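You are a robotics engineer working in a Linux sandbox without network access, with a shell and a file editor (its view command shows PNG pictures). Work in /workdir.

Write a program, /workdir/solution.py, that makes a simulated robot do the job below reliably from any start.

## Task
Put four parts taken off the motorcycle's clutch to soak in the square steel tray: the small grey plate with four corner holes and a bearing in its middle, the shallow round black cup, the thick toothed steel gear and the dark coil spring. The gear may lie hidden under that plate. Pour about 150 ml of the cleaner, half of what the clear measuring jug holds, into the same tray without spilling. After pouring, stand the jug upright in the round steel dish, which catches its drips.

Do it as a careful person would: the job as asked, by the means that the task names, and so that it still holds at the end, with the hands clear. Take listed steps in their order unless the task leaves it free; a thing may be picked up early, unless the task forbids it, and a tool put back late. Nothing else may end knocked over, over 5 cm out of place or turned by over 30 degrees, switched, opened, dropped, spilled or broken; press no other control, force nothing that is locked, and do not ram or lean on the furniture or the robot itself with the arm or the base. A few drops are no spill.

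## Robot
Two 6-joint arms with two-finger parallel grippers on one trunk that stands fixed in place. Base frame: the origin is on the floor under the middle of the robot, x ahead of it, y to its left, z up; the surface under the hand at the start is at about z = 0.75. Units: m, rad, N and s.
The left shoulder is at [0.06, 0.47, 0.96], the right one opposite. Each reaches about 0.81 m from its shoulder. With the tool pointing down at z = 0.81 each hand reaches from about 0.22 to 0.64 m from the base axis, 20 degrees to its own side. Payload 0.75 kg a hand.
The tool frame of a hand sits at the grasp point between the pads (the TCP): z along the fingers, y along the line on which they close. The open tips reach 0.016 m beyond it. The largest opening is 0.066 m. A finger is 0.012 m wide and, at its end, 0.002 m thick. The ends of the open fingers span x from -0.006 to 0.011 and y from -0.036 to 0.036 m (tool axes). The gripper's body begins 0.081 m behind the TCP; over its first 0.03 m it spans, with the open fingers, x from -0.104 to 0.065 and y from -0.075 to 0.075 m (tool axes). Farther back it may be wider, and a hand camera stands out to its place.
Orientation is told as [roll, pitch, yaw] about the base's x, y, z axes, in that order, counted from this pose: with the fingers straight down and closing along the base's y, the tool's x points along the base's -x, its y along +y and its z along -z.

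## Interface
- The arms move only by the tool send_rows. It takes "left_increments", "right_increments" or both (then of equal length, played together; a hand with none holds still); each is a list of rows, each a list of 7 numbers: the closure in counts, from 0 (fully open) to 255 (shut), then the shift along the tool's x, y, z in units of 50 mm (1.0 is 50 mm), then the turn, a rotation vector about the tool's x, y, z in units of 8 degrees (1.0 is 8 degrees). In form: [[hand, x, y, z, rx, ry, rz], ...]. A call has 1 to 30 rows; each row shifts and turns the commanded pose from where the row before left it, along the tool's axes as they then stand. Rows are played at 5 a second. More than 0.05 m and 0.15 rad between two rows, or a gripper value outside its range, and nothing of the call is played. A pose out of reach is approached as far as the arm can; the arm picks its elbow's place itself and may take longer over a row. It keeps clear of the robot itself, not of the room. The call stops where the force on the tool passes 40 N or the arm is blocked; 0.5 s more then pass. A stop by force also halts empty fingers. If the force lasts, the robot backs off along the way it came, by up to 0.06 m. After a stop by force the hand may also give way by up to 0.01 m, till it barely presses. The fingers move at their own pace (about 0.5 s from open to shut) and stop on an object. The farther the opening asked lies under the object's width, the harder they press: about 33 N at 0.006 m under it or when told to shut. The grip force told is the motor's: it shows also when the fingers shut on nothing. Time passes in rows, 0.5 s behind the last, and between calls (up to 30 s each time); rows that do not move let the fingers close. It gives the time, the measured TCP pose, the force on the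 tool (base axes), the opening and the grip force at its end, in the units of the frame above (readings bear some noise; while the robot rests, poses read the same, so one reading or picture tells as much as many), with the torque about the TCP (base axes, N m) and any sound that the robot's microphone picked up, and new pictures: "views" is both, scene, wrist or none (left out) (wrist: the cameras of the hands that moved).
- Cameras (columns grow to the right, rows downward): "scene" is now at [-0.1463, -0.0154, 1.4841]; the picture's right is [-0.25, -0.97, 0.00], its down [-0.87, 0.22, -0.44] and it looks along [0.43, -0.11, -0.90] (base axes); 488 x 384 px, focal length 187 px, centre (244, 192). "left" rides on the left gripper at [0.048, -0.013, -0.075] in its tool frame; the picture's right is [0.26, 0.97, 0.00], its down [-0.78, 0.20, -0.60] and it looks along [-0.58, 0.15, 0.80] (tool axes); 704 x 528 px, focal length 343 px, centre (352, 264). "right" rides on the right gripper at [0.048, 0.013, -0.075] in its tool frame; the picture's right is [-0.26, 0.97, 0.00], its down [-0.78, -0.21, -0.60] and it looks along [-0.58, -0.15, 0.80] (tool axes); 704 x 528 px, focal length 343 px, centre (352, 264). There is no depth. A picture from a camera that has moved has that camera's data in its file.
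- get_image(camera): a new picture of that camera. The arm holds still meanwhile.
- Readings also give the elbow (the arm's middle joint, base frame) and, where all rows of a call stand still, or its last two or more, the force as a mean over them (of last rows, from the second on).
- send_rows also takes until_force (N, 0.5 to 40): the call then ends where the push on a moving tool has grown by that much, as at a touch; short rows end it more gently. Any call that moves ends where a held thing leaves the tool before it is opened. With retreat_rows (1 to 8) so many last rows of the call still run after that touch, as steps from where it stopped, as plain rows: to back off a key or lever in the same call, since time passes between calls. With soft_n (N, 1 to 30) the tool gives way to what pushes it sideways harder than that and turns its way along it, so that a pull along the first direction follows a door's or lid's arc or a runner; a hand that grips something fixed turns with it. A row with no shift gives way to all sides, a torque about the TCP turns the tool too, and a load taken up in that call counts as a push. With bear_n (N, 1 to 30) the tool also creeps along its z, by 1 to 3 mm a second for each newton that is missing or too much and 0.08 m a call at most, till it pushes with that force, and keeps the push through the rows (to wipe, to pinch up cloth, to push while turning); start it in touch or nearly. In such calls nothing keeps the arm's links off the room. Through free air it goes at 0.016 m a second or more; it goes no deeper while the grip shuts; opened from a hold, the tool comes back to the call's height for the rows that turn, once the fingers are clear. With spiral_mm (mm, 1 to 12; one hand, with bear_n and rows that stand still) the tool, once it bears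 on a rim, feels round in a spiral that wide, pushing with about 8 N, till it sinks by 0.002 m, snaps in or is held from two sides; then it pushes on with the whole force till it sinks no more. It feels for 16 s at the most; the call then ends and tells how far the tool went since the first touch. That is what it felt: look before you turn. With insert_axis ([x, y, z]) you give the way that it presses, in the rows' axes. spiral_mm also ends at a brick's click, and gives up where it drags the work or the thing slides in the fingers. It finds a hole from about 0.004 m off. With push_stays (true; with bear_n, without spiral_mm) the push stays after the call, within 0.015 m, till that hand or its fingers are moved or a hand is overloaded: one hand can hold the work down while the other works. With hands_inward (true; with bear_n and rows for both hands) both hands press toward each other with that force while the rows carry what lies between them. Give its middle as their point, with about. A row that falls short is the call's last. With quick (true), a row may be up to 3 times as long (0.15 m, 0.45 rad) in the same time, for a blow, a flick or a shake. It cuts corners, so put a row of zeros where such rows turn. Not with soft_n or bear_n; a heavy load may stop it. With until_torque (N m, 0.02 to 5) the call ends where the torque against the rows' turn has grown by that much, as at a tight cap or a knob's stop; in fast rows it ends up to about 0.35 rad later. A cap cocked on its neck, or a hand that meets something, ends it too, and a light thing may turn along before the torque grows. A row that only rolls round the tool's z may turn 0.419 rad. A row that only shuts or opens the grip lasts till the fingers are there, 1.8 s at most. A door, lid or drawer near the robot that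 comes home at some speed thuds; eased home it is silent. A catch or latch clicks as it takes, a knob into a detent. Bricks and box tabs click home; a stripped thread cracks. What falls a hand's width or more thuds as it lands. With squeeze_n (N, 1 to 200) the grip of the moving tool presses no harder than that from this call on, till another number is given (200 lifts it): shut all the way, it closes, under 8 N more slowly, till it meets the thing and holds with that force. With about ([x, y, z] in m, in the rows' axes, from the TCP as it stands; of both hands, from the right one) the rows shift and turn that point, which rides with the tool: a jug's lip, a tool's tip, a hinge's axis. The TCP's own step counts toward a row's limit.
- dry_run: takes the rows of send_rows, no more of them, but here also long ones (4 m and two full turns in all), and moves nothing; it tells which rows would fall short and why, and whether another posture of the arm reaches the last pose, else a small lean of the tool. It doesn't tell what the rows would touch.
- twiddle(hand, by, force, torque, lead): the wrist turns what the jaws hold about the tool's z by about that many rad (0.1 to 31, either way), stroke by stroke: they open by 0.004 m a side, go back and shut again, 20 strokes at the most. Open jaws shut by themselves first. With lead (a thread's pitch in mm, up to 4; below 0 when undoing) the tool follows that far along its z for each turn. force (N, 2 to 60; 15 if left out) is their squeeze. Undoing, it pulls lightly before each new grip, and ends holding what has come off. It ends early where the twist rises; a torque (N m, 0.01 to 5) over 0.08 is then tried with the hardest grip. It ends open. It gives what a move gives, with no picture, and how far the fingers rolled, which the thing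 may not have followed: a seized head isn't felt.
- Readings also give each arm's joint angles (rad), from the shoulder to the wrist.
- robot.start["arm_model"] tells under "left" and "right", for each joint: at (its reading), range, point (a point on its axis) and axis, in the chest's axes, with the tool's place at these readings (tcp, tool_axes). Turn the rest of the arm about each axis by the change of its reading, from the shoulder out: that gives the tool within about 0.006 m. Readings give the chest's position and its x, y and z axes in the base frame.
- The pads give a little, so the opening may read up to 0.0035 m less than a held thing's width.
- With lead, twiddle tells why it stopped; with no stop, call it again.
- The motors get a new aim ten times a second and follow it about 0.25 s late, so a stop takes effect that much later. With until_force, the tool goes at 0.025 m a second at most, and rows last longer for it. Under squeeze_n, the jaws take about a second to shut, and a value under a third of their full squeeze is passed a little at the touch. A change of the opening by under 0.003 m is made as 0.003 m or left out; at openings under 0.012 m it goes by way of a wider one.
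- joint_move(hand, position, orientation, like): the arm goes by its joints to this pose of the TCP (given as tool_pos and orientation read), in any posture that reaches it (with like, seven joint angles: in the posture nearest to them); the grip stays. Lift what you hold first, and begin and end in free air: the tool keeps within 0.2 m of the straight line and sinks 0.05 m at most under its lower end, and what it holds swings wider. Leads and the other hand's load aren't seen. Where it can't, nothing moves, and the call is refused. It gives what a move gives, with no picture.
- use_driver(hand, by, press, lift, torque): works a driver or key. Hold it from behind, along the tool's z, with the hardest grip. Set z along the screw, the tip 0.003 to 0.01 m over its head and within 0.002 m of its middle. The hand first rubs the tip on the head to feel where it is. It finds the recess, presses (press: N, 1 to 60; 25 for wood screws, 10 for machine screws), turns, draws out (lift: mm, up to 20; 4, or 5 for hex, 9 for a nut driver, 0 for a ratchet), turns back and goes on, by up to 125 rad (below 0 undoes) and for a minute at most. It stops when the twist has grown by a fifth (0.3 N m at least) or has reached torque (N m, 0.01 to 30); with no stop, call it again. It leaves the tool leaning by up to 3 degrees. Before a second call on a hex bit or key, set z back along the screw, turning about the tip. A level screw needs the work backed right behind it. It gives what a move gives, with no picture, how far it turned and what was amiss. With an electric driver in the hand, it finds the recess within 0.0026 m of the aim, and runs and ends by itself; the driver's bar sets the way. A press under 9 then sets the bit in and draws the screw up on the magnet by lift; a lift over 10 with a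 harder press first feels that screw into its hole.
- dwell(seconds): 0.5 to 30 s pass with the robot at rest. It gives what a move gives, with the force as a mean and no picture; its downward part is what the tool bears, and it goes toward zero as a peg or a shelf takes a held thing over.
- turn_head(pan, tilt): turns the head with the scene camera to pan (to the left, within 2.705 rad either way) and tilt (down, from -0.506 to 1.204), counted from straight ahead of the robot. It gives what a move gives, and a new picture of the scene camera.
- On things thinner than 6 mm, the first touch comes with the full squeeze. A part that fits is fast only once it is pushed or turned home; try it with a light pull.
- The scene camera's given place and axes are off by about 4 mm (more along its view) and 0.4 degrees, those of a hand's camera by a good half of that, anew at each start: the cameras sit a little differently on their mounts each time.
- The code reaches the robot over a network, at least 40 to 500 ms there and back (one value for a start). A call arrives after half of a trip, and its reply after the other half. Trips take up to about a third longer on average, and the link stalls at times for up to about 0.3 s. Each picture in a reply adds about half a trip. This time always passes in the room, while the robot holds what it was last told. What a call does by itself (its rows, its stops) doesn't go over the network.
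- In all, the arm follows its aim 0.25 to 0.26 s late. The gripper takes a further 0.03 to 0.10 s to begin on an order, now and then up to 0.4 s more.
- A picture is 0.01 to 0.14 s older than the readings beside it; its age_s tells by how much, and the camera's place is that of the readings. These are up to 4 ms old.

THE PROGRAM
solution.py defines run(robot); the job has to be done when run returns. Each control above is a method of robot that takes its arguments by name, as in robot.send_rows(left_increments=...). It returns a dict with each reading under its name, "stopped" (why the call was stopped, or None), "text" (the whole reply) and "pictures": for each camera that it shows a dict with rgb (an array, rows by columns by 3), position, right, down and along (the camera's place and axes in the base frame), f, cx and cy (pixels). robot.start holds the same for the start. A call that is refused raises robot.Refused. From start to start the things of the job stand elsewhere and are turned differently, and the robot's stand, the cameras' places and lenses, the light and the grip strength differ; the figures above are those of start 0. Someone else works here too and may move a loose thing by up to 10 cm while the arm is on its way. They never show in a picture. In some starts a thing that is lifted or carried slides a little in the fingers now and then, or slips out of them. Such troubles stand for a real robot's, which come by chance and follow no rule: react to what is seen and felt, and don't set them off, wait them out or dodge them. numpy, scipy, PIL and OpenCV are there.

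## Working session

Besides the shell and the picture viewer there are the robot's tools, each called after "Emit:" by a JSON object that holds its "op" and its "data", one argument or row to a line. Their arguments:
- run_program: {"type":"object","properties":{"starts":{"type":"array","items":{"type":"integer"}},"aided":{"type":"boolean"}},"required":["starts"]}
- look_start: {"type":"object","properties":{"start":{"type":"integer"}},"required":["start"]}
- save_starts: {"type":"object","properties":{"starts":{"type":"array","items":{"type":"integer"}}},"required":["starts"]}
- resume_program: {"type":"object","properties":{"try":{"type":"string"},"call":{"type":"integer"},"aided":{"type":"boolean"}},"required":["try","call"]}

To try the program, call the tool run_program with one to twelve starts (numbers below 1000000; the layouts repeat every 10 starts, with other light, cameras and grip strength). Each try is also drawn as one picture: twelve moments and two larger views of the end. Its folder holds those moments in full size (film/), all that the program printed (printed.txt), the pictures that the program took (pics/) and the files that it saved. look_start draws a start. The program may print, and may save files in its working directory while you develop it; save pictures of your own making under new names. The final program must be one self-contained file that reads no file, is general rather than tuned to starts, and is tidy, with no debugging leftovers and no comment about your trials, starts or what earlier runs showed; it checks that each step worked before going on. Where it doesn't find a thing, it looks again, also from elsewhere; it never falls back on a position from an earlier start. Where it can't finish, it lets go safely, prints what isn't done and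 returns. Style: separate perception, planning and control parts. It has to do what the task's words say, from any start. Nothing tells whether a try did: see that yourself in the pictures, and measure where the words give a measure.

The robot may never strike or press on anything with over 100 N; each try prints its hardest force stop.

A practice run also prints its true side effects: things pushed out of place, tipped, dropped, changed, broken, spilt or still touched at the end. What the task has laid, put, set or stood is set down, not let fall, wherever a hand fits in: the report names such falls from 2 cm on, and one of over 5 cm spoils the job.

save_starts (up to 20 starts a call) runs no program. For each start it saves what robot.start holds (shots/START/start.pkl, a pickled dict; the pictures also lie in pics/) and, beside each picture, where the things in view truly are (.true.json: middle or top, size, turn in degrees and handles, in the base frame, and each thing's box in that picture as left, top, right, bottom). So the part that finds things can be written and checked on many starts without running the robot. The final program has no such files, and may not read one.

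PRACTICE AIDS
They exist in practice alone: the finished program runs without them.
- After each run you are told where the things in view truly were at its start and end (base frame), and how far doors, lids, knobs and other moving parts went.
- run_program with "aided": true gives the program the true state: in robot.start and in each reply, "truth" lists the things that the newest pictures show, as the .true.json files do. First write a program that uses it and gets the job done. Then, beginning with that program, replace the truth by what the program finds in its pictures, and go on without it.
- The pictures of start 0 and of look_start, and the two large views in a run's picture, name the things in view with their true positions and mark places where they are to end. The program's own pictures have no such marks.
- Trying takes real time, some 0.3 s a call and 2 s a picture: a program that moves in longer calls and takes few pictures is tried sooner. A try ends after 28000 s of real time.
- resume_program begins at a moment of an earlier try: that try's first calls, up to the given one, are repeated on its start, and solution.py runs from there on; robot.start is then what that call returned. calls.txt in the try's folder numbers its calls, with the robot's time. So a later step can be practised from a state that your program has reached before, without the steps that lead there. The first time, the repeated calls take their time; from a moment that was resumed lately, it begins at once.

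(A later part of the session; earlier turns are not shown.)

```bash
cd /workdir; ls; ls dev dev/src; wc -l dev/src/*; cat dev/build.sh; cat dev/src/00_head.py
```

```text
dev
out
pics
runs
shots
solution.py
start0
dev:
ba.py
ba_show.py
build.sh
design.py
devlog.py
e1.py
e2.py
e3.py
e4.py
e5.py
e6.py
errfit.py
fric.py
lib0.py
lib1.py
load.py
mont.py
o1.py
o2.py
o3.py
o4.py
replay.py
sfm.py
sol.py
src
t1.py
t10.py
t2.py
t3.py
t4.py
t5.py
t6.py
t7.py
t8.py
t9.py
truths.py
vol.py
x1.py

dev/src:
00_head.py
10_kin.py
20_view.py
30_find.py
40_world.py
60_arm.py
  124 dev/src/00_head.py
  112 dev/src/10_kin.py
  177 dev/src/20_view.py
  142 dev/src/30_find.py
  175 dev/src/40_world.py
  159 dev/src/60_arm.py
  889 total
#!/bin/bash
# build.sh [tail]  -> dev/sol.py (library) and solution.py
cd /workdir; cat dev/src/*.py > dev/sol.py
if [ -n "$1" ]; then cat dev/sol.py "$@" > solution.py; fi
"""Put four clutch parts into the steel tray, pour 150 ml of cleaner over them, stand the jug in the dish.

The file has five parts: geometry, kinematics, perception, planning and control. Lengths are in
metres and angles in radians, in the robot's base frame unless a name says otherwise.
"""
import itertools
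from dataclasses import dataclass, replace

import cv2
import numpy as np
from scipy.spatial import cKDTree
from scipy.spatial.transform import Rotation

# ======================================================================================
# Geometry: frames, and the dimensions of the robot and of the things of the job
# ======================================================================================

UP = np.array([0.0, 0.0, 1.0])
FLOOR = 0.75                    # the surface that the things lie on
CLUTTER_TOP = 0.795             # tools and parts that lie about stay below this
DECK_FRONT, DECK_TOP = 0.18, 0.835
WORK_AREA = (0.19, 0.78, -0.48, 0.46)   # x from, x to, y from, y to


def turn(axis, angle):
    """Rotation matrices about x (0), y (1) or z (2) for any array of angles."""
    angle = np.asarray(angle, float)
    i, j = (axis + 1) % 3, (axis + 2) % 3
    matrix = np.zeros(angle.shape + (3, 3))
    matrix[..., axis, axis] = 1
    matrix[..., i, i] = matrix[..., j, j] = np.cos(angle)
    matrix[..., j, i] = np.sin(angle)
    matrix[..., i, j] = -np.sin(angle)
    return matrix


def rotation(vector):
    return Rotation.from_rotvec(vector).as_matrix()


def rotation_vector(matrix):
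    return Rotation.from_matrix(matrix).as_rotvec()


def transposed(matrix):
    return np.swapaxes(matrix, -1, -2)


def apply(matrix, vector):
    return np.einsum('...ij,...j->...i', matrix, vector)


def norm(vector):
    return np.linalg.norm(vector, axis=-1)


def unit(vector):
    return vector / np.maximum(norm(vector), 1e-9)[..., None]


def wrap(angle):
    return (angle + np.pi) % (2 * np.pi) - np.pi


def bearing(vector):
    return np.arctan2(vector[..., 1], vector[..., 0])


def along(heading):
    """Level unit vectors that point in these headings."""
    return np.stack([np.cos(heading), np.sin(heading), np.zeros_like(heading)], -1)


def at_height(point, z):
    return np.array([point[0], point[1], z])


def combinations(*ranges):
    """One flat array for each range, running through all their combinations."""
    return [grid.ravel() for grid in np.meshgrid(*ranges, indexing='ij')]


@dataclass
class Pose:
    """A frame, or an array of frames: origin and axes (as columns)."""
    point: np.ndarray
    axes: np.ndarray

    def __matmul__(self, other):
        return Pose(self.point + apply(self.axes, other.point), self.axes @ other.axes)

    def __getitem__(self, index):
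        return Pose(self.point[index], self.axes[index])

    def inverse(self):
        return Pose(-apply(transposed(self.axes), self.point), transposed(self.axes))

    def shifted(self, shift):
        return Pose(self.point + shift, self.axes)

    def backed_off(self, distance):
        return self.shifted(-np.asarray(distance)[..., None] * self.axes[..., 2])

    def carry(self, points):
        """Points given in this frame, in the outer frame."""
        return self.point[..., None, :] + points @ transposed(self.axes)

    def towards(self, other, fractions):
        """Frames on the straight way to another one."""
        fractions = np.asarray(fractions)[:, None]
        spin = rotation_vector(self.axes.T @ other.axes)
        return Pose(self.point + fractions * (other.point - self.point), self.axes @ rotation(fractions * spin))

    def heading(self):
        return bearing(self.axes[..., 0])

    def tilt(self):
        return np.arccos(np.clip(self.axes[..., 2, 2], -1, 1))


def standing(point, heading=0.0):
    return Pose(np.asarray(point, float), turn(2, heading))
```

```bash
cd /workdir; cat dev/src/10_kin.py dev/src/20_view.py
```

```text
# ======================================================================================
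# Kinematics
# ======================================================================================

SHOULDER = {'left': np.array([0.06, 0.47, 0.96]), 'right': np.array([0.06, -0.47, 0.96])}
MIRROR = {'left': np.array([-1, 1, 1, -1, 1, -1]), 'right': np.ones(6)}
UPPER_ARM, FOREARM, HAND_LENGTH = np.array([0.0596, 0.0, 0.3]), 0.3, 0.2
JOINT_LOW = np.array([-3.054, -1.815, 0.035, -3.054, -1.83, -3.054])
JOINT_HIGH = np.array([3.054, 1.2217, 3.107, 3.054, 2.199, 3.054])
FINGERS_DOWN = np.diag([-1.0, 1.0, -1.0])
WRIST_TO_TOOL = turn(1, np.pi / 2)
FULL_OPENING = 0.066


def tool_axes(heading, lean, spin=0.0):
    """Axes of a hand that points down, leans its fingers towards a heading and spins about them."""
    return turn(2, heading) @ turn(1, -np.asarray(lean)) @ FINGERS_DOWN @ turn(2, spin)


class Limb:
    """The linkage of one arm. Joint vectors are the motors' readings; any array of them will do."""

    def __init__(self, side):
        self.side = side
        self.base = standing(SHOULDER[side])    # calibration corrects the base and the offsets
        self.offsets = np.zeros(6)
        self.posture = None

    def links(self, joints):
        """Elbow, wrist and tool pose."""
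        q = np.moveaxis((joints + self.offsets) * MIRROR[self.side], -1, 0)
        upper = self.base.axes @ turn(2, q[0]) @ turn(1, q[1])
        lower = upper @ turn(1, q[2] - np.pi / 2)
        hand = lower @ turn(0, q[3]) @ turn(1, q[4]) @ turn(0, q[5])
        elbow = self.base.point + upper @ UPPER_ARM
        wrist = elbow + FOREARM * lower[..., 0]
        return elbow, wrist, Pose(wrist + HAND_LENGTH * hand[..., 0], hand @ WRIST_TO_TOOL)

    def tool(self, joints):
        return self.links(joints)[2]

    def solve(self, tool, bend):
        """Joint vectors for tool poses, with the wrist bent to the given side; NaN out of reach."""
        tool = self.base.inverse() @ tool
        wrist = tool.point - HAND_LENGTH * tool.axes[..., 2]
        span, upper, kink = norm(wrist), norm(UPPER_ARM), np.arctan2(UPPER_ARM[0], UPPER_ARM[2])
        with np.errstate(invalid='ignore'):
            at_shoulder = np.arccos((upper ** 2 + span ** 2 - FOREARM ** 2) / (2 * upper * span))
            at_elbow = np.arccos((upper ** 2 + FOREARM ** 2 - span ** 2) / (2 * upper * FOREARM))
        base = bearing(wrist)
        shoulder = np.arctan2(norm(wrist[..., :2]), wrist[..., 2]) - at_shoulder - kink
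        elbow = np.pi - at_elbow + kink
        rest = transposed(turn(2, base) @ turn(1, shoulder + elbow - np.pi / 2)) @ tool.axes @ WRIST_TO_TOOL.T
        return MIRROR[self.side] * np.stack([
            base, shoulder, elbow,
            np.arctan2(bend * rest[..., 1, 0], -bend * rest[..., 2, 0]),
            bend * np.arccos(np.clip(rest[..., 0, 0], -1, 1)),
            np.arctan2(bend * rest[..., 0, 1], bend * rest[..., 0, 2])], -1) - self.offsets

    def spheres(self, joints, opening=FULL_OPENING):
        """Centres and radii of spheres that cover the hand, the forearm and, last, the upper arm."""
        elbow, wrist, tool = self.links(joints)
        hand = hand_spheres(opening)
        share = np.linspace(0, 1, 7)[:, None]
        upper = self.base.point + share * (elbow - self.base.point)[..., None, :]
        lower = elbow[..., None, :] + share * (wrist - elbow)[..., None, :]
        return np.concatenate([tool.carry(hand[:, :3]), lower, upper], -2), np.r_[hand[:, 3], [0.04] * 14]


def bend_of(joints):
    return 1 if joints[4] > 0 else -1


def comfort(joints):
    """How far postures are from joint limits, a straight wrist and a straight elbow; bad below 0."""
    limits = np.minimum(joints - JOINT_LOW, JOINT_HIGH - joints).min(-1) - 0.07
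    margin = np.minimum(limits, np.minimum(np.abs(joints[..., 4]) - 0.25, joints[..., 2] - 0.42))
    return np.nan_to_num(margin, nan=-1.0)


def read_tool(reply, side):
    axes = Rotation.from_euler('xyz', reply[side + '_orientation']).as_matrix() @ FINGERS_DOWN
    return Pose(np.array(reply[side + '_tool_pos']), axes)


def read_joints(reply, side):
    """The six joint angles, taken from the tool's pose where that reads finer than they do."""
    coarse = np.delete(reply[side + '_joint angles'], 2)
    fine = Limb(side).solve(read_tool(reply, side), bend_of(coarse))
    return fine if np.all(np.abs(fine - coarse) < 0.03) else coarse


def finger_points(opening):
    """Points on the edges of both wedge-shaped fingers, in the tool frame."""
    z = np.linspace(0.015, -0.06, 11)
    share = (0.015 - z) / 0.065
    sides = (-0.004 - 0.024 * share, 0.003 - 0.003 * share, 0.010 + 0.018 * share)
    faces = (opening / 2 + 0.005 * share, opening / 2 + 0.003 + 0.028 * share)
    finger = np.concatenate([np.stack([x, y, z], -1) for x in sides for y in faces])
    return np.stack([finger, finger * [1, -1, 1]])


def hand_spheres(opening):
    """Rows of x, y, z and radius that cover the hand, in the tool frame."""
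    fingers = np.pad(finger_points(opening).reshape(-1, 3), ((0, 0), (0, 1)))
    rail = [(x, y, -0.096, 0.016) for x in (-0.016, 0.016) for y in np.linspace(-0.06, 0.06, 7)]
    lens = [(0.05, y, z, 0.013) for y in (-0.013, 0.013) for z in (-0.078, -0.096)]
    housing = [(x, 0, -0.108, 0.03) for x in (-0.055, -0.085)]
    motor = [(0, 0, z, 0.042) for z in (-0.135, -0.165, -0.2)]
    return np.concatenate([fingers, rail, lens, housing, motor])


# ======================================================================================
# Perception: pictures and the calibration of the arms
# ======================================================================================

class Camera:
    """A hand camera, with the corrections that calibration finds for its mount and for its arm."""

    # How far off things may be: joint readings; shift and turn of the mount; shift and tilt of the base.
    DOUBT = np.r_[np.radians([0.8, 0.4, 0.4, 2.5, 2.5, 2.5]), [0.0025] * 3, np.radians([0.25] * 3),
                  0.01, 0.003, 0.0007, np.radians([0.35] * 2)]

    def __init__(self, limb, start):
        picture = start['pictures'][limb.side]
        self.limb = limb
        self.focal = picture['f']
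        self.centre = np.array([picture['cx'], picture['cy']]) - 0.5
        self.height, self.width = picture['rgb'].shape[:2]
        self.told_mount = read_tool(start, limb.side).inverse() @ self.told_pose(picture)
        self.free = self._free_of_fingers()
        self.correct(np.zeros(len(self.DOUBT)))

    @staticmethod
    def told_pose(picture):
        axes = np.array([picture['right'], picture['down'], picture['along']]).T
        return Pose(np.array(picture['position']), Rotation.from_matrix(axes).as_matrix())

    def correct(self, correction):
        self.correction = correction
        self.mount = Pose(correction[6:9], rotation(correction[9:12])) @ self.told_mount
        self.limb.offsets = correction[:6]
        self.limb.base = Pose(SHOULDER[self.limb.side] + correction[12:15], rotation([*correction[15:], 0]))

    def pose(self, joints):
        return self.limb.tool(joints) @ self.mount

    def pixels(self, local):
        """Pixels of points in the camera's frame; points behind it land far outside."""
        depth = local[..., 2:]
        return np.where(depth > 0.005, local[..., :2] / np.maximum(depth, 0.005) * self.focal + self.centre, -1e4)

    def rays(self, pixels):
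        flat = (pixels - self.centre) / self.focal
        return np.concatenate([flat, np.ones_like(flat[..., :1])], -1)

    def _free_of_fingers(self):
        free = np.ones((self.height, self.width), np.uint8)
        for finger in finger_points(FULL_OPENING):
            local = self.told_mount.inverse().carry(finger)
            outline = cv2.convexHull(self.pixels(local[local[:, 2] > 0.006]).astype(np.int32))
            cv2.fillConvexPoly(free, outline, 0)
        return cv2.erode(free, np.ones((25, 25), np.uint8)).astype(np.float32)


def sample(image, pixels):
    """Bilinear values of an image at any array of pixels; zero outside."""
    flat = pixels.reshape(-1, 2).astype(np.float32)
    padded = np.pad(flat, ((0, -len(flat) % 1024), (0, 0))).reshape(-1, 1024, 2)
    values = cv2.remap(image, padded, None, cv2.INTER_LINEAR)
    return values.reshape(-1, *image.shape[2:])[:len(flat)].reshape(pixels.shape[:-1] + image.shape[2:])


class View:
    """One picture of a hand camera, with what hides parts of it masked out."""

    def __init__(self, camera, picture, bend, hiding=None):
        self.camera = camera
        self.rgb = picture['rgb'].astype(np.float32) / 255
        self.grey = np.sqrt(self.rgb.mean(-1) + 0.002)
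        self.joints = Limb(camera.limb.side).solve(camera.told_pose(picture) @ camera.told_mount.inverse(), bend)
        self.free = camera.free.copy()
        self.free[:3] = self.free[-3:] = self.free[:, :3] = self.free[:, -3:] = 0
        self.cache = {}
        self.locate()
        if hiding is not None:
            self._mask_spheres(*hiding)

    def locate(self):
        """Take the camera's pose from the calibration as it now stands."""
        self.pose = self.camera.pose(self.joints)

    def _mask_spheres(self, centres, radii):
        local = self.pose.inverse().carry(centres)
        for pixel, depth, radius in zip(self.camera.pixels(local), local[:, 2], radii):
            if depth > 0.04:
                size = int((radius + 0.005) * self.camera.focal / depth)
                cv2.circle(self.free, (int(pixel[0]), int(pixel[1])), size, 0, -1)

    def project(self, points):
        return self.camera.pixels((points - self.pose.point) @ self.pose.axes)


class Grid:
    """A level raster over part of the work area, on which pictures are laid out as seen from above."""

    def __init__(self, area, step):
        self.step = step
        self.x, self.y = np.arange(area[0], area[1], step), np.arange(area[2], area[3], step)
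        self.shape = len(self.x), len(self.y)

    def points(self, z):
        return np.stack(np.broadcast_arrays(self.x[:, None], self.y, z), -1)

    def lay_out(self, view, image, z):
        """The image on the plane at height z, and for each cell a weight that falls with distance."""
        points = self.points(z)
        pixels = view.project(points).astype(np.float32)
        eye = view.pose.point
        sharpness = np.clip(0.3 ** 2 * np.abs(eye[2] - z) / norm(points - eye) ** 3, 0, 1.5)
        weight = (cv2.remap(view.free, pixels, None, cv2.INTER_LINEAR) > 0.99) * sharpness
        return cv2.remap(image, pixels, None, cv2.INTER_LINEAR), weight.astype(np.float32)


def floor_features(view):
    """Marks on the floor: their places on a common raster, their pixels and their descriptors."""
    grid = Grid((0.15, 0.95, -0.65, 0.65), 0.001)
    image, weight = grid.lay_out(view, view.grey, FLOOR)
    usable = cv2.erode((weight > 0.12).astype(np.uint8), np.ones((9, 9), np.uint8))
    marks, descriptors = cv2.SIFT_create(2500, contrastThreshold=0.008).detectAndCompute(
        np.clip(image * 255, 0, 255).astype(np.uint8), usable)
    cells = np.array([mark.pt for mark in marks]).reshape(-1, 2)
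    places = np.c_[grid.x[0] + cells[:, 1] * grid.step, grid.y[0] + cells[:, 0] * grid.step, np.full(len(cells), FLOOR)]
    return cells, view.project(places), descriptors


def match_floor(first, second, slack):
    """Pixel pairs of the floor marks that two views share, no more than so many cells apart."""
    (cells_a, pixels_a, descriptors_a), (cells_b, pixels_b, descriptors_b) = first, second
    if min(len(cells_a), len(cells_b)) < 20:
        return None
    near = cKDTree(cells_a).sparse_distance_matrix(cKDTree(cells_b), slack, output_type='ndarray')
    allowed = np.zeros((len(cells_a), len(cells_b)), np.uint8)
    allowed[near['i'], near['j']] = 1
    found = cv2.BFMatcher().knnMatch(descriptors_a, descriptors_b, 2, mask=allowed)
    pairs = np.array([(two[0].queryIdx, two[0].trainIdx) for two in found
                      if len(two) == 2 and two[0].distance < min(0.75 * two[1].distance, 250)])
    if len(pairs) < 12:
        return None
    agree = cv2.findHomography(cells_a[pairs[:, 0]], cells_b[pairs[:, 1]], cv2.RANSAC, 1.5)[1]
    if agree is None or agree.sum() < 12:
        return None
    pairs = pairs[agree.ravel() > 0][::1 + int(agree.sum()) // 100]
    return pixels_a[pairs[:, 0]], pixels_b[pairs[:, 1]]


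def calibrate(cameras, views, slack):
    """Correct both arms so that all views agree on the floor's marks. Tells for each view how many agree."""
    features = [floor_features(view) for view in views]
    ends, rays = [], []
    for i, j in itertools.combinations(range(len(views)), 2):
        pair = match_floor(features[i], features[j], slack / 0.001)
        if pair is not None:
            ends += [(i, j)] * len(pair[0])
            rays.append(np.stack([views[i].camera.rays(pair[0]), views[j].camera.rays(pair[1])], 1))
    if not ends:
        return np.zeros(len(views))
    ends, rays = np.array(ends), np.concatenate(rays)

    def misfit(scaled):
        for camera, share in zip(cameras, scaled.reshape(len(cameras), -1)):
            camera.correct(share * Camera.DOUBT)
        for view in views:
            view.locate()
        eyes = np.array([view.pose.point for view in views])[ends]
        sight = apply(np.array([view.pose.axes for view in views])[ends], rays)
        depth = (FLOOR - eyes[..., 2]) / np.minimum(sight[..., 2], -0.05)
        marks = eyes + sight * depth[..., None]
        return (marks[:, 0] - marks[:, 1])[:, :2] / depth.mean(1, keepdims=True) * cameras[0].focal

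    scaled = np.concatenate([camera.correction / Camera.DOUBT for camera in cameras])
    for tolerance in np.maximum(500 * slack * 0.55 ** np.arange(12), 0.7):
        error = misfit(scaled)
        slopes = np.stack([(misfit(scaled + step) - error).ravel() / 1e-3 for step in np.eye(len(scaled)) * 1e-3], 1)
        weighted = slopes.T * np.repeat(0.3 / (1 + (norm(error) / tolerance) ** 2) ** 2, 2)
        scaled = scaled - np.linalg.solve(weighted @ slopes + np.eye(len(scaled)), weighted @ error.ravel() + scaled)
    return np.bincount(ends[norm(misfit(scaled)) < 1].ravel(), minlength=len(views))
```

```bash
cd /workdir; cat dev/src/30_find.py dev/src/40_world.py
```

```text
# ======================================================================================
# Perception: finding things by their edges
# ======================================================================================

def edge_field(grey, faintest=0.004):
    """For each pixel the direction of its edge, as a vector at twice the angle of length up to 1."""
    smooth = cv2.GaussianBlur(grey, (0, 0), 0.7)
    across, down = cv2.Sobel(smooth, -1, 1, 0, scale=0.125), cv2.Sobel(smooth, -1, 0, 1, scale=0.125)
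    energy = across ** 2 + down ** 2
    scale = energy + 0.6 * cv2.GaussianBlur(energy, (0, 0), 3) + faintest ** 2
    return np.dstack([down ** 2 - across ** 2, -2 * across * down]) / scale[..., None]


def doubled(directions):
    x, y = np.moveaxis(unit(directions), -1, 0)
    return np.stack([x * x - y * y, 2 * x * y], -1)


def edges_of(view, blur):
    """A view's edge field, spread by so many pixels, with the mask as its third channel."""
    if blur not in view.cache:
        field = cv2.GaussianBlur(edge_field(view.grey) * view.free[..., None], (0, 0), blur)
        view.cache[blur] = np.dstack([field, view.free])
    return view.cache[blur]


def curve(points):
    """Rows of place and direction along a closed line."""
    return np.c_[points, unit(np.roll(points, -1, 0) - np.roll(points, 1, 0))]


def circle(radius, z, count=48, centre=(0, 0)):
    return curve(np.reshape(radius, (-1, 1)) * along(np.arange(count) * 2 * np.pi / count) + at_height(centre, z))


def segment(start, end, count):
    return np.c_[np.linspace(start, end, count), np.tile(unit(np.subtract(end, start)), (count, 1))]


def rounded_square(half, corner, z, count):
    straight = half - corner
    side = segment((half, -straight, z), (half, straight, z), count // 4)
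    bend = circle(corner, z, 16, (straight, straight))[1:4]
    return np.concatenate([turned(np.r_[side, bend], quarter * np.pi / 2) for quarter in range(4)])


def turned(outline, heading):
    return (outline.reshape(-1, 3) @ turn(2, heading).T).reshape(-1, 6)


def outline_fit(views, places, directions, blur):
    """How well each of several placed outlines lies on the views' edges, from about 0 to 1."""
    total, weight = 0.0, 0.0
    for view in views:
        here, there = (places(view), directions(view)) if callable(places) else (places, directions)
        pixels = view.project(here)
        edges = sample(edges_of(view, blur), pixels)
        nearness = min(1.5, (0.3 / norm(here.mean((0, 1)) - view.pose.point)) ** 2)
        total += nearness * (edges[..., :2] * doubled(view.project(here + 5e-4 * there) - pixels)).sum(-1).mean(-1)
        weight += nearness * edges[..., 2].mean(-1)
    return total / (weight + 0.1)


def pose_fit(views, outline, poses, blur):
    return outline_fit(views, poses.carry(outline[:, :3]), outline[:, 3:] @ transposed(poses.axes), blur)


def polish(fit, pose, spread, blurs=(3, 3, 2, 2, 1, 1, 1, 1), pivot=0.0):
    """The pose nearby that fits best, and its fit. The spread covers shifts, then turns about a pivot's height."""
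    draw = np.random.default_rng(0).standard_normal
    centre = pose.point + pivot * pose.axes[:, 2]

    def moved(changes):
        spin = rotation(changes[:, 3:])
        return Pose(centre + changes[:, :3] + spin @ (pose.point - centre), spin @ pose.axes)

    best, spread = np.zeros(6), np.array(spread, float)
    for blur in blurs:
        changes = best + spread * draw((40 * np.count_nonzero(spread), 6))
        changes[0] = best
        elite = changes[np.argsort(-fit(moved(changes), blur))[:len(changes) // 12]]
        best, spread = elite.mean(0), 0.65 * elite.std(0) + 0.3 * spread
    return moved(best[None])[0], fit(moved(best[None]), blurs[-1])[0]


def plane_edges(views, grid, z):
    """The edges at height z on which the views agree, on a raster."""
    total, weights = np.zeros(grid.shape + (2,), np.float32), np.zeros(grid.shape, np.float32)
    for view in views:
        image, weight = grid.lay_out(view, view.grey, z)
        weight = cv2.erode(weight, np.ones((5, 5), np.uint8))
        total += edge_field(image) * weight[..., None]
        weights += weight
    return total / (weights[..., None] + 0.3)


def peaks(score, count, apart):
    """The cells of the highest separate peaks of a map."""
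    cells = np.argwhere(score >= cv2.dilate(score, np.ones((apart, apart), np.uint8)))
    return cells[np.argsort(-score[tuple(cells.T)])[:count]]


def candidates(views, outline, area, foot, headings, count=4):
    """Poses in an area at which the level lines of an outline show best."""
    grid = Grid(area, 0.001)
    fields = {z: cv2.GaussianBlur(plane_edges(views, grid, foot + z), (0, 0), 1.2)[::2, ::2] for z in set(outline[:, 2])}
    half = int(norm(outline[:, :2]).max() / 0.002) + 1
    scores = []
    for heading in headings:
        score = 0
        for z, field in fields.items():
            line = turned(outline[outline[:, 2] == z], heading)
            kernel = np.zeros((2 * half + 1, 2 * half + 1, 2), np.float32)
            np.add.at(kernel, tuple(np.round(line[:, :2].T / 0.002).astype(int) + half), doubled(line[:, [4, 3]]))
            score += sum(cv2.filter2D(field[..., i], -1, kernel[..., i], borderType=cv2.BORDER_CONSTANT) for i in (0, 1))
        scores.append(score)
    best = np.argmax(scores, 0)
    return [standing([grid.x[2 * i], grid.y[2 * j], foot], headings[best[i, j]])
            for i, j in peaks(np.max(scores, 0), count, 9)]


def around(point, reach):
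    return point[0] - reach, point[0] + reach, point[1] - reach, point[1] + reach


def jug_rim():
    angle = wrap(np.arange(96) * 2 * np.pi / 96)
    return circle(0.0588 + 0.0113 * np.exp(-(np.abs(angle) / 0.36) ** 1.8), 0.1445, 96)


PLATE_HOLES = [circle(radius, 0.005, 12, (x, y)) for x in (-0.018, 0.018) for y in (-0.018, 0.018)
               for radius in (0.003, 0.0062)]
OUTLINES = {
    'tray': rounded_square(0.0835, 0.014, 0.04, 120),
    'dish': circle(0.0765, 0.031, 120),
    'jug': jug_rim(),
    'plate': np.concatenate([rounded_square(0.0265, 0.009, 0.005, 48), *PLATE_HOLES,
                             circle(0.0155, 0.009, 32), circle(0.0097, 0.009, 24)]),
    'cup': np.concatenate([circle(0.0272, 0.015, 64), circle(0.0243, 0.015, 48), circle(0.011, 0.012, 24)]),
}


# ======================================================================================
# Planning: free space, paths and viewpoints
# ======================================================================================

class Stuck(Exception):
    """A step of the job cannot be done."""


@dataclass(frozen=True)
class Prism:
    """An upright box with rounded corners in a thing's frame; hollow where it has a wall."""
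    half: tuple
    corner: float
    bottom: float
    top: float
    x: float = 0.0
    wall: float = 0.0

    def distance(self, points):
        beyond = np.abs(points[..., :2] - [self.x, 0]) - self.half + self.corner
        level = norm(np.maximum(beyond, 0)) + np.minimum(beyond.max(-1), 0) - self.corner
        if self.wall:
            level = np.abs(level + self.wall / 2) - self.wall / 2
        upright = np.maximum(points[..., 2] - self.top, self.bottom - points[..., 2])
        return np.hypot(np.maximum(level, 0), np.maximum(upright, 0)) + np.minimum(np.maximum(level, upright), 0)


def disc(radius, bottom, top, x=0.0):
    return Prism((radius, radius), radius, bottom, top, x)


SOLIDS = {
    'tray': [Prism((0.088, 0.088), 0.02, -0.1, 0.04, wall=0.008)],
    'dish': [disc(0.078, -0.1, 0.031)],
    'jug': [disc(0.053, 0, 0.05), disc(0.056, 0.05, 0.11), disc(0.06, 0.11, 0.145), disc(0.016, 0.125, 0.145, 0.055),
            Prism((0.006, 0.01), 0.003, 0.03, 0.13, -0.096), Prism((0.023, 0.01), 0.003, 0.121, 0.135, -0.078)],
    'plate': [Prism((0.0275, 0.0275), 0.008, 0, 0.005), disc(0.017, 0, 0.012)],
    'cup': [disc(0.028, 0, 0.015)],
    'gear': [disc(0.029, 0, 0.015)],
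    'spring': [Prism((0.017, 0.009), 0.002, 0, 0.018)],
}
DECK = Prism((0.5, 1.0), 0.0, 0.0, DECK_TOP, DECK_FRONT - 0.5)
SURVEYED = Prism((1.0, 0.38), 0.0, -1.0, 2.0, WORK_AREA[1] - 1.0)
SURROUNDINGS_TOP = 0.93         # beside the surveyed strip, taller things may stand


class World:
    """What is known of the scene: the pose of each thing's foot, and where the arms are."""

    def __init__(self):
        self.things = {}
        self.limbs = {side: Limb(side) for side in SHOULDER}

    def distance(self, points, ground=FLOOR, without=()):
        nearest = np.minimum(points[..., 2] - ground, DECK.distance(points))
        for name, pose in self.things.items():
            if name not in without:
                local = (points - pose.point) @ pose.axes
                for solid in SOLIDS[name]:
                    nearest = np.minimum(nearest, solid.distance(local))
        return nearest

    def other_arm(self, limb):
        """A few spheres that cover the other arm."""
        other = self.limbs['right' if limb.side == 'left' else 'left']
        centres, radii = other.spheres(other.posture)
        keep = (radii > 0.02) | (np.arange(len(radii)) % 4 == 0)
        return centres[keep], np.maximum(radii[keep], 0.015)

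    def clearance(self, limb, joints, opening=FULL_OPENING, ground=FLOOR, without=()):
        """The arm's least distance from things and from the other arm, for each posture."""
        centres, radii = limb.spheres(joints, opening)
        return np.minimum((self.distance(centres, ground, without) - radii).min(-1), self._arm_gap(limb, centres, radii))

    def headroom(self, limb, joints):
        """The arm's height above whatever unknown thing may lie under it, for each posture."""
        centres, radii = limb.spheres(joints)
        centres, radii = centres[..., :-7, :], radii[:-7]
        beside = np.clip((SURVEYED.distance(centres) + radii) / 0.04, 0, 1)
        return (centres[..., 2] - radii - CLUTTER_TOP - beside * (SURROUNDINGS_TOP - CLUTTER_TOP)).min(-1)

    def _arm_gap(self, limb, centres, radii):
        others, sizes = self.other_arm(limb)
        keep = (radii > 0.02) | (np.arange(len(radii)) % 4 == 0)
        gaps = norm(centres[..., keep, None, :] - others) - sizes - radii[keep, None]
        return gaps.min((-1, -2)) - 0.02


def joint_line(*postures):
    """A dense path through postures."""
    legs = [np.linspace(a, b, 2 + int(np.abs(b - a).dot([30, 30, 20, 8, 10, 6])))[1:]
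            for a, b in zip(postures, postures[1:])]
    return np.concatenate(legs)


def tool_line(limb, joints, *goals):
    """A dense path that takes the tool straight through poses, or None where the arm cannot."""
    legs, start = [], limb.tool(joints)
    for goal in goals:
        length = norm(goal.point - start.point) / 0.004 + norm(rotation_vector(start.axes.T @ goal.axes)) / 0.03
        legs.append(limb.solve(start.towards(goal, np.linspace(0, 1, 2 + int(length))[1:]), bend_of(joints)))
        start = goal
    path = np.concatenate(legs)
    smooth = np.abs(np.diff(path, axis=0, prepend=[joints])).max() < 0.3
    return path if smooth and comfort(path).min() > -0.05 else None


def free_path(world, limb, start, goal, opening=FULL_OPENING, without=()):
    """A short path between two postures that keeps well clear of everything, lifting the arm where needed."""
    def raised(joints, angle):
        return joints - [0, angle, 0, 0, 0, 0]

    def drawn_in(joints):
        return np.r_[joints[0], -0.1, 1.7, joints[3:]]

    lifts = (0.0, 0.1, 0.22, 0.4)
    routes = [(raised(start, a), raised(goal, b)) for a, b in sorted(itertools.product(lifts, lifts), key=sum)]
    routes += [(raised(start, a), drawn_in(start), drawn_in(goal), raised(goal, a)) for a in (0.0, 0.22)]
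    best, best_shortfall = None, np.inf
    for route in routes:
        path = np.vstack([start, joint_line(start, *route, goal)])
        clear = world.clearance(limb, path, opening, without=without)
        high = world.headroom(limb, path)
        tips = limb.tool(path).point
        want_clear, want_high = [
            np.minimum(wish, np.minimum(value[0] + 0.3 * norm(tips - tips[0]), value[-1] + 0.3 * norm(tips - tips[-1])))
            for value, wish in ((clear, 0.035), (high, 0.015))]
        shortfall = max((want_clear - clear).max(), (want_high - high).max())
        if shortfall < best_shortfall and clear.min() > min(0.004, clear[0] - 0.002):
            best, best_shortfall = path, shortfall
        if best_shortfall < 0.004:
            break
    if best is None:
        raise Stuck(f'no free path for the {limb.side} arm')
    return best


def blocked_sight(eyes, target, centres, radii):
    """Whether spheres stand between each eye and the target."""
    sight = (target - eyes)[:, None]
    share = np.clip(((centres - eyes[:, None]) * sight).sum(-1) / (sight ** 2).sum(-1), 0, 1)
    return (norm(eyes[:, None] + share[..., None] * sight - centres) < radii + 0.02).any(1)


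def viewpoints(world, camera, subject, count, distances, elevations, apart=0.35, seed=0):
    """Postures from which a camera sees the subject's points whole, near, and from different sides."""
    limb, target = camera.limb, subject.mean(0)
    start = limb.posture
    draw = np.random.default_rng(seed).uniform
    tries = 30000
    axes = tool_axes(bearing(target - limb.base.point) + draw(-1.9, 1.9, tries), draw(-0.5, 1.5, tries), draw(-3.1, 3.1, tries))
    pixels = np.c_[draw(0.3, 0.7, tries) * camera.width, draw(0.12, 0.8, tries) * camera.height]
    sight = apply(axes @ camera.mount.axes, unit(camera.rays(pixels)))
    distance, elevation = draw(*distances, tries), np.arcsin(-sight[:, 2])
    eyes = Pose(target - distance[:, None] * sight, axes @ camera.mount.axes)
    joints = limb.solve(eyes @ camera.mount.inverse(), bend_of(start))
    keep = np.flatnonzero((comfort(joints) > 0.05) & (elevation > elevations[0]) & (elevation < elevations[1]))
    seen = sample(camera.free, camera.pixels(eyes[keep].inverse().carry(subject))).mean(1)
    merit = 6 * seen - distance[keep] / distances[1] - 0.08 * np.abs(joints[keep] - start).max(1)
    order = np.argsort(-merit)[:500]
    keep, merit = keep[order], merit[order]
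    if not len(keep):
        return []
    safe = (world.headroom(limb, joints[keep]) > 0.02) & (world.clearance(limb, joints[keep]) > 0.04)
    merit = np.where(safe, merit - 3 * blocked_sight(eyes.point[keep], target, *world.other_arm(limb)), -np.inf)
    chosen = []
    while len(chosen) < count and np.isfinite(merit.max()):
        best = keep[np.argmax(merit)]
        chosen.append(joints[best])
        angle = np.arccos(np.clip(sight[keep] @ sight[best], -1, 1))
        merit = merit - 2 * np.maximum(0, 1 - angle / apart) - 0.05 * np.abs(joints[keep] - joints[best]).max(1)
        merit[keep == best] = -np.inf
    return chosen
```

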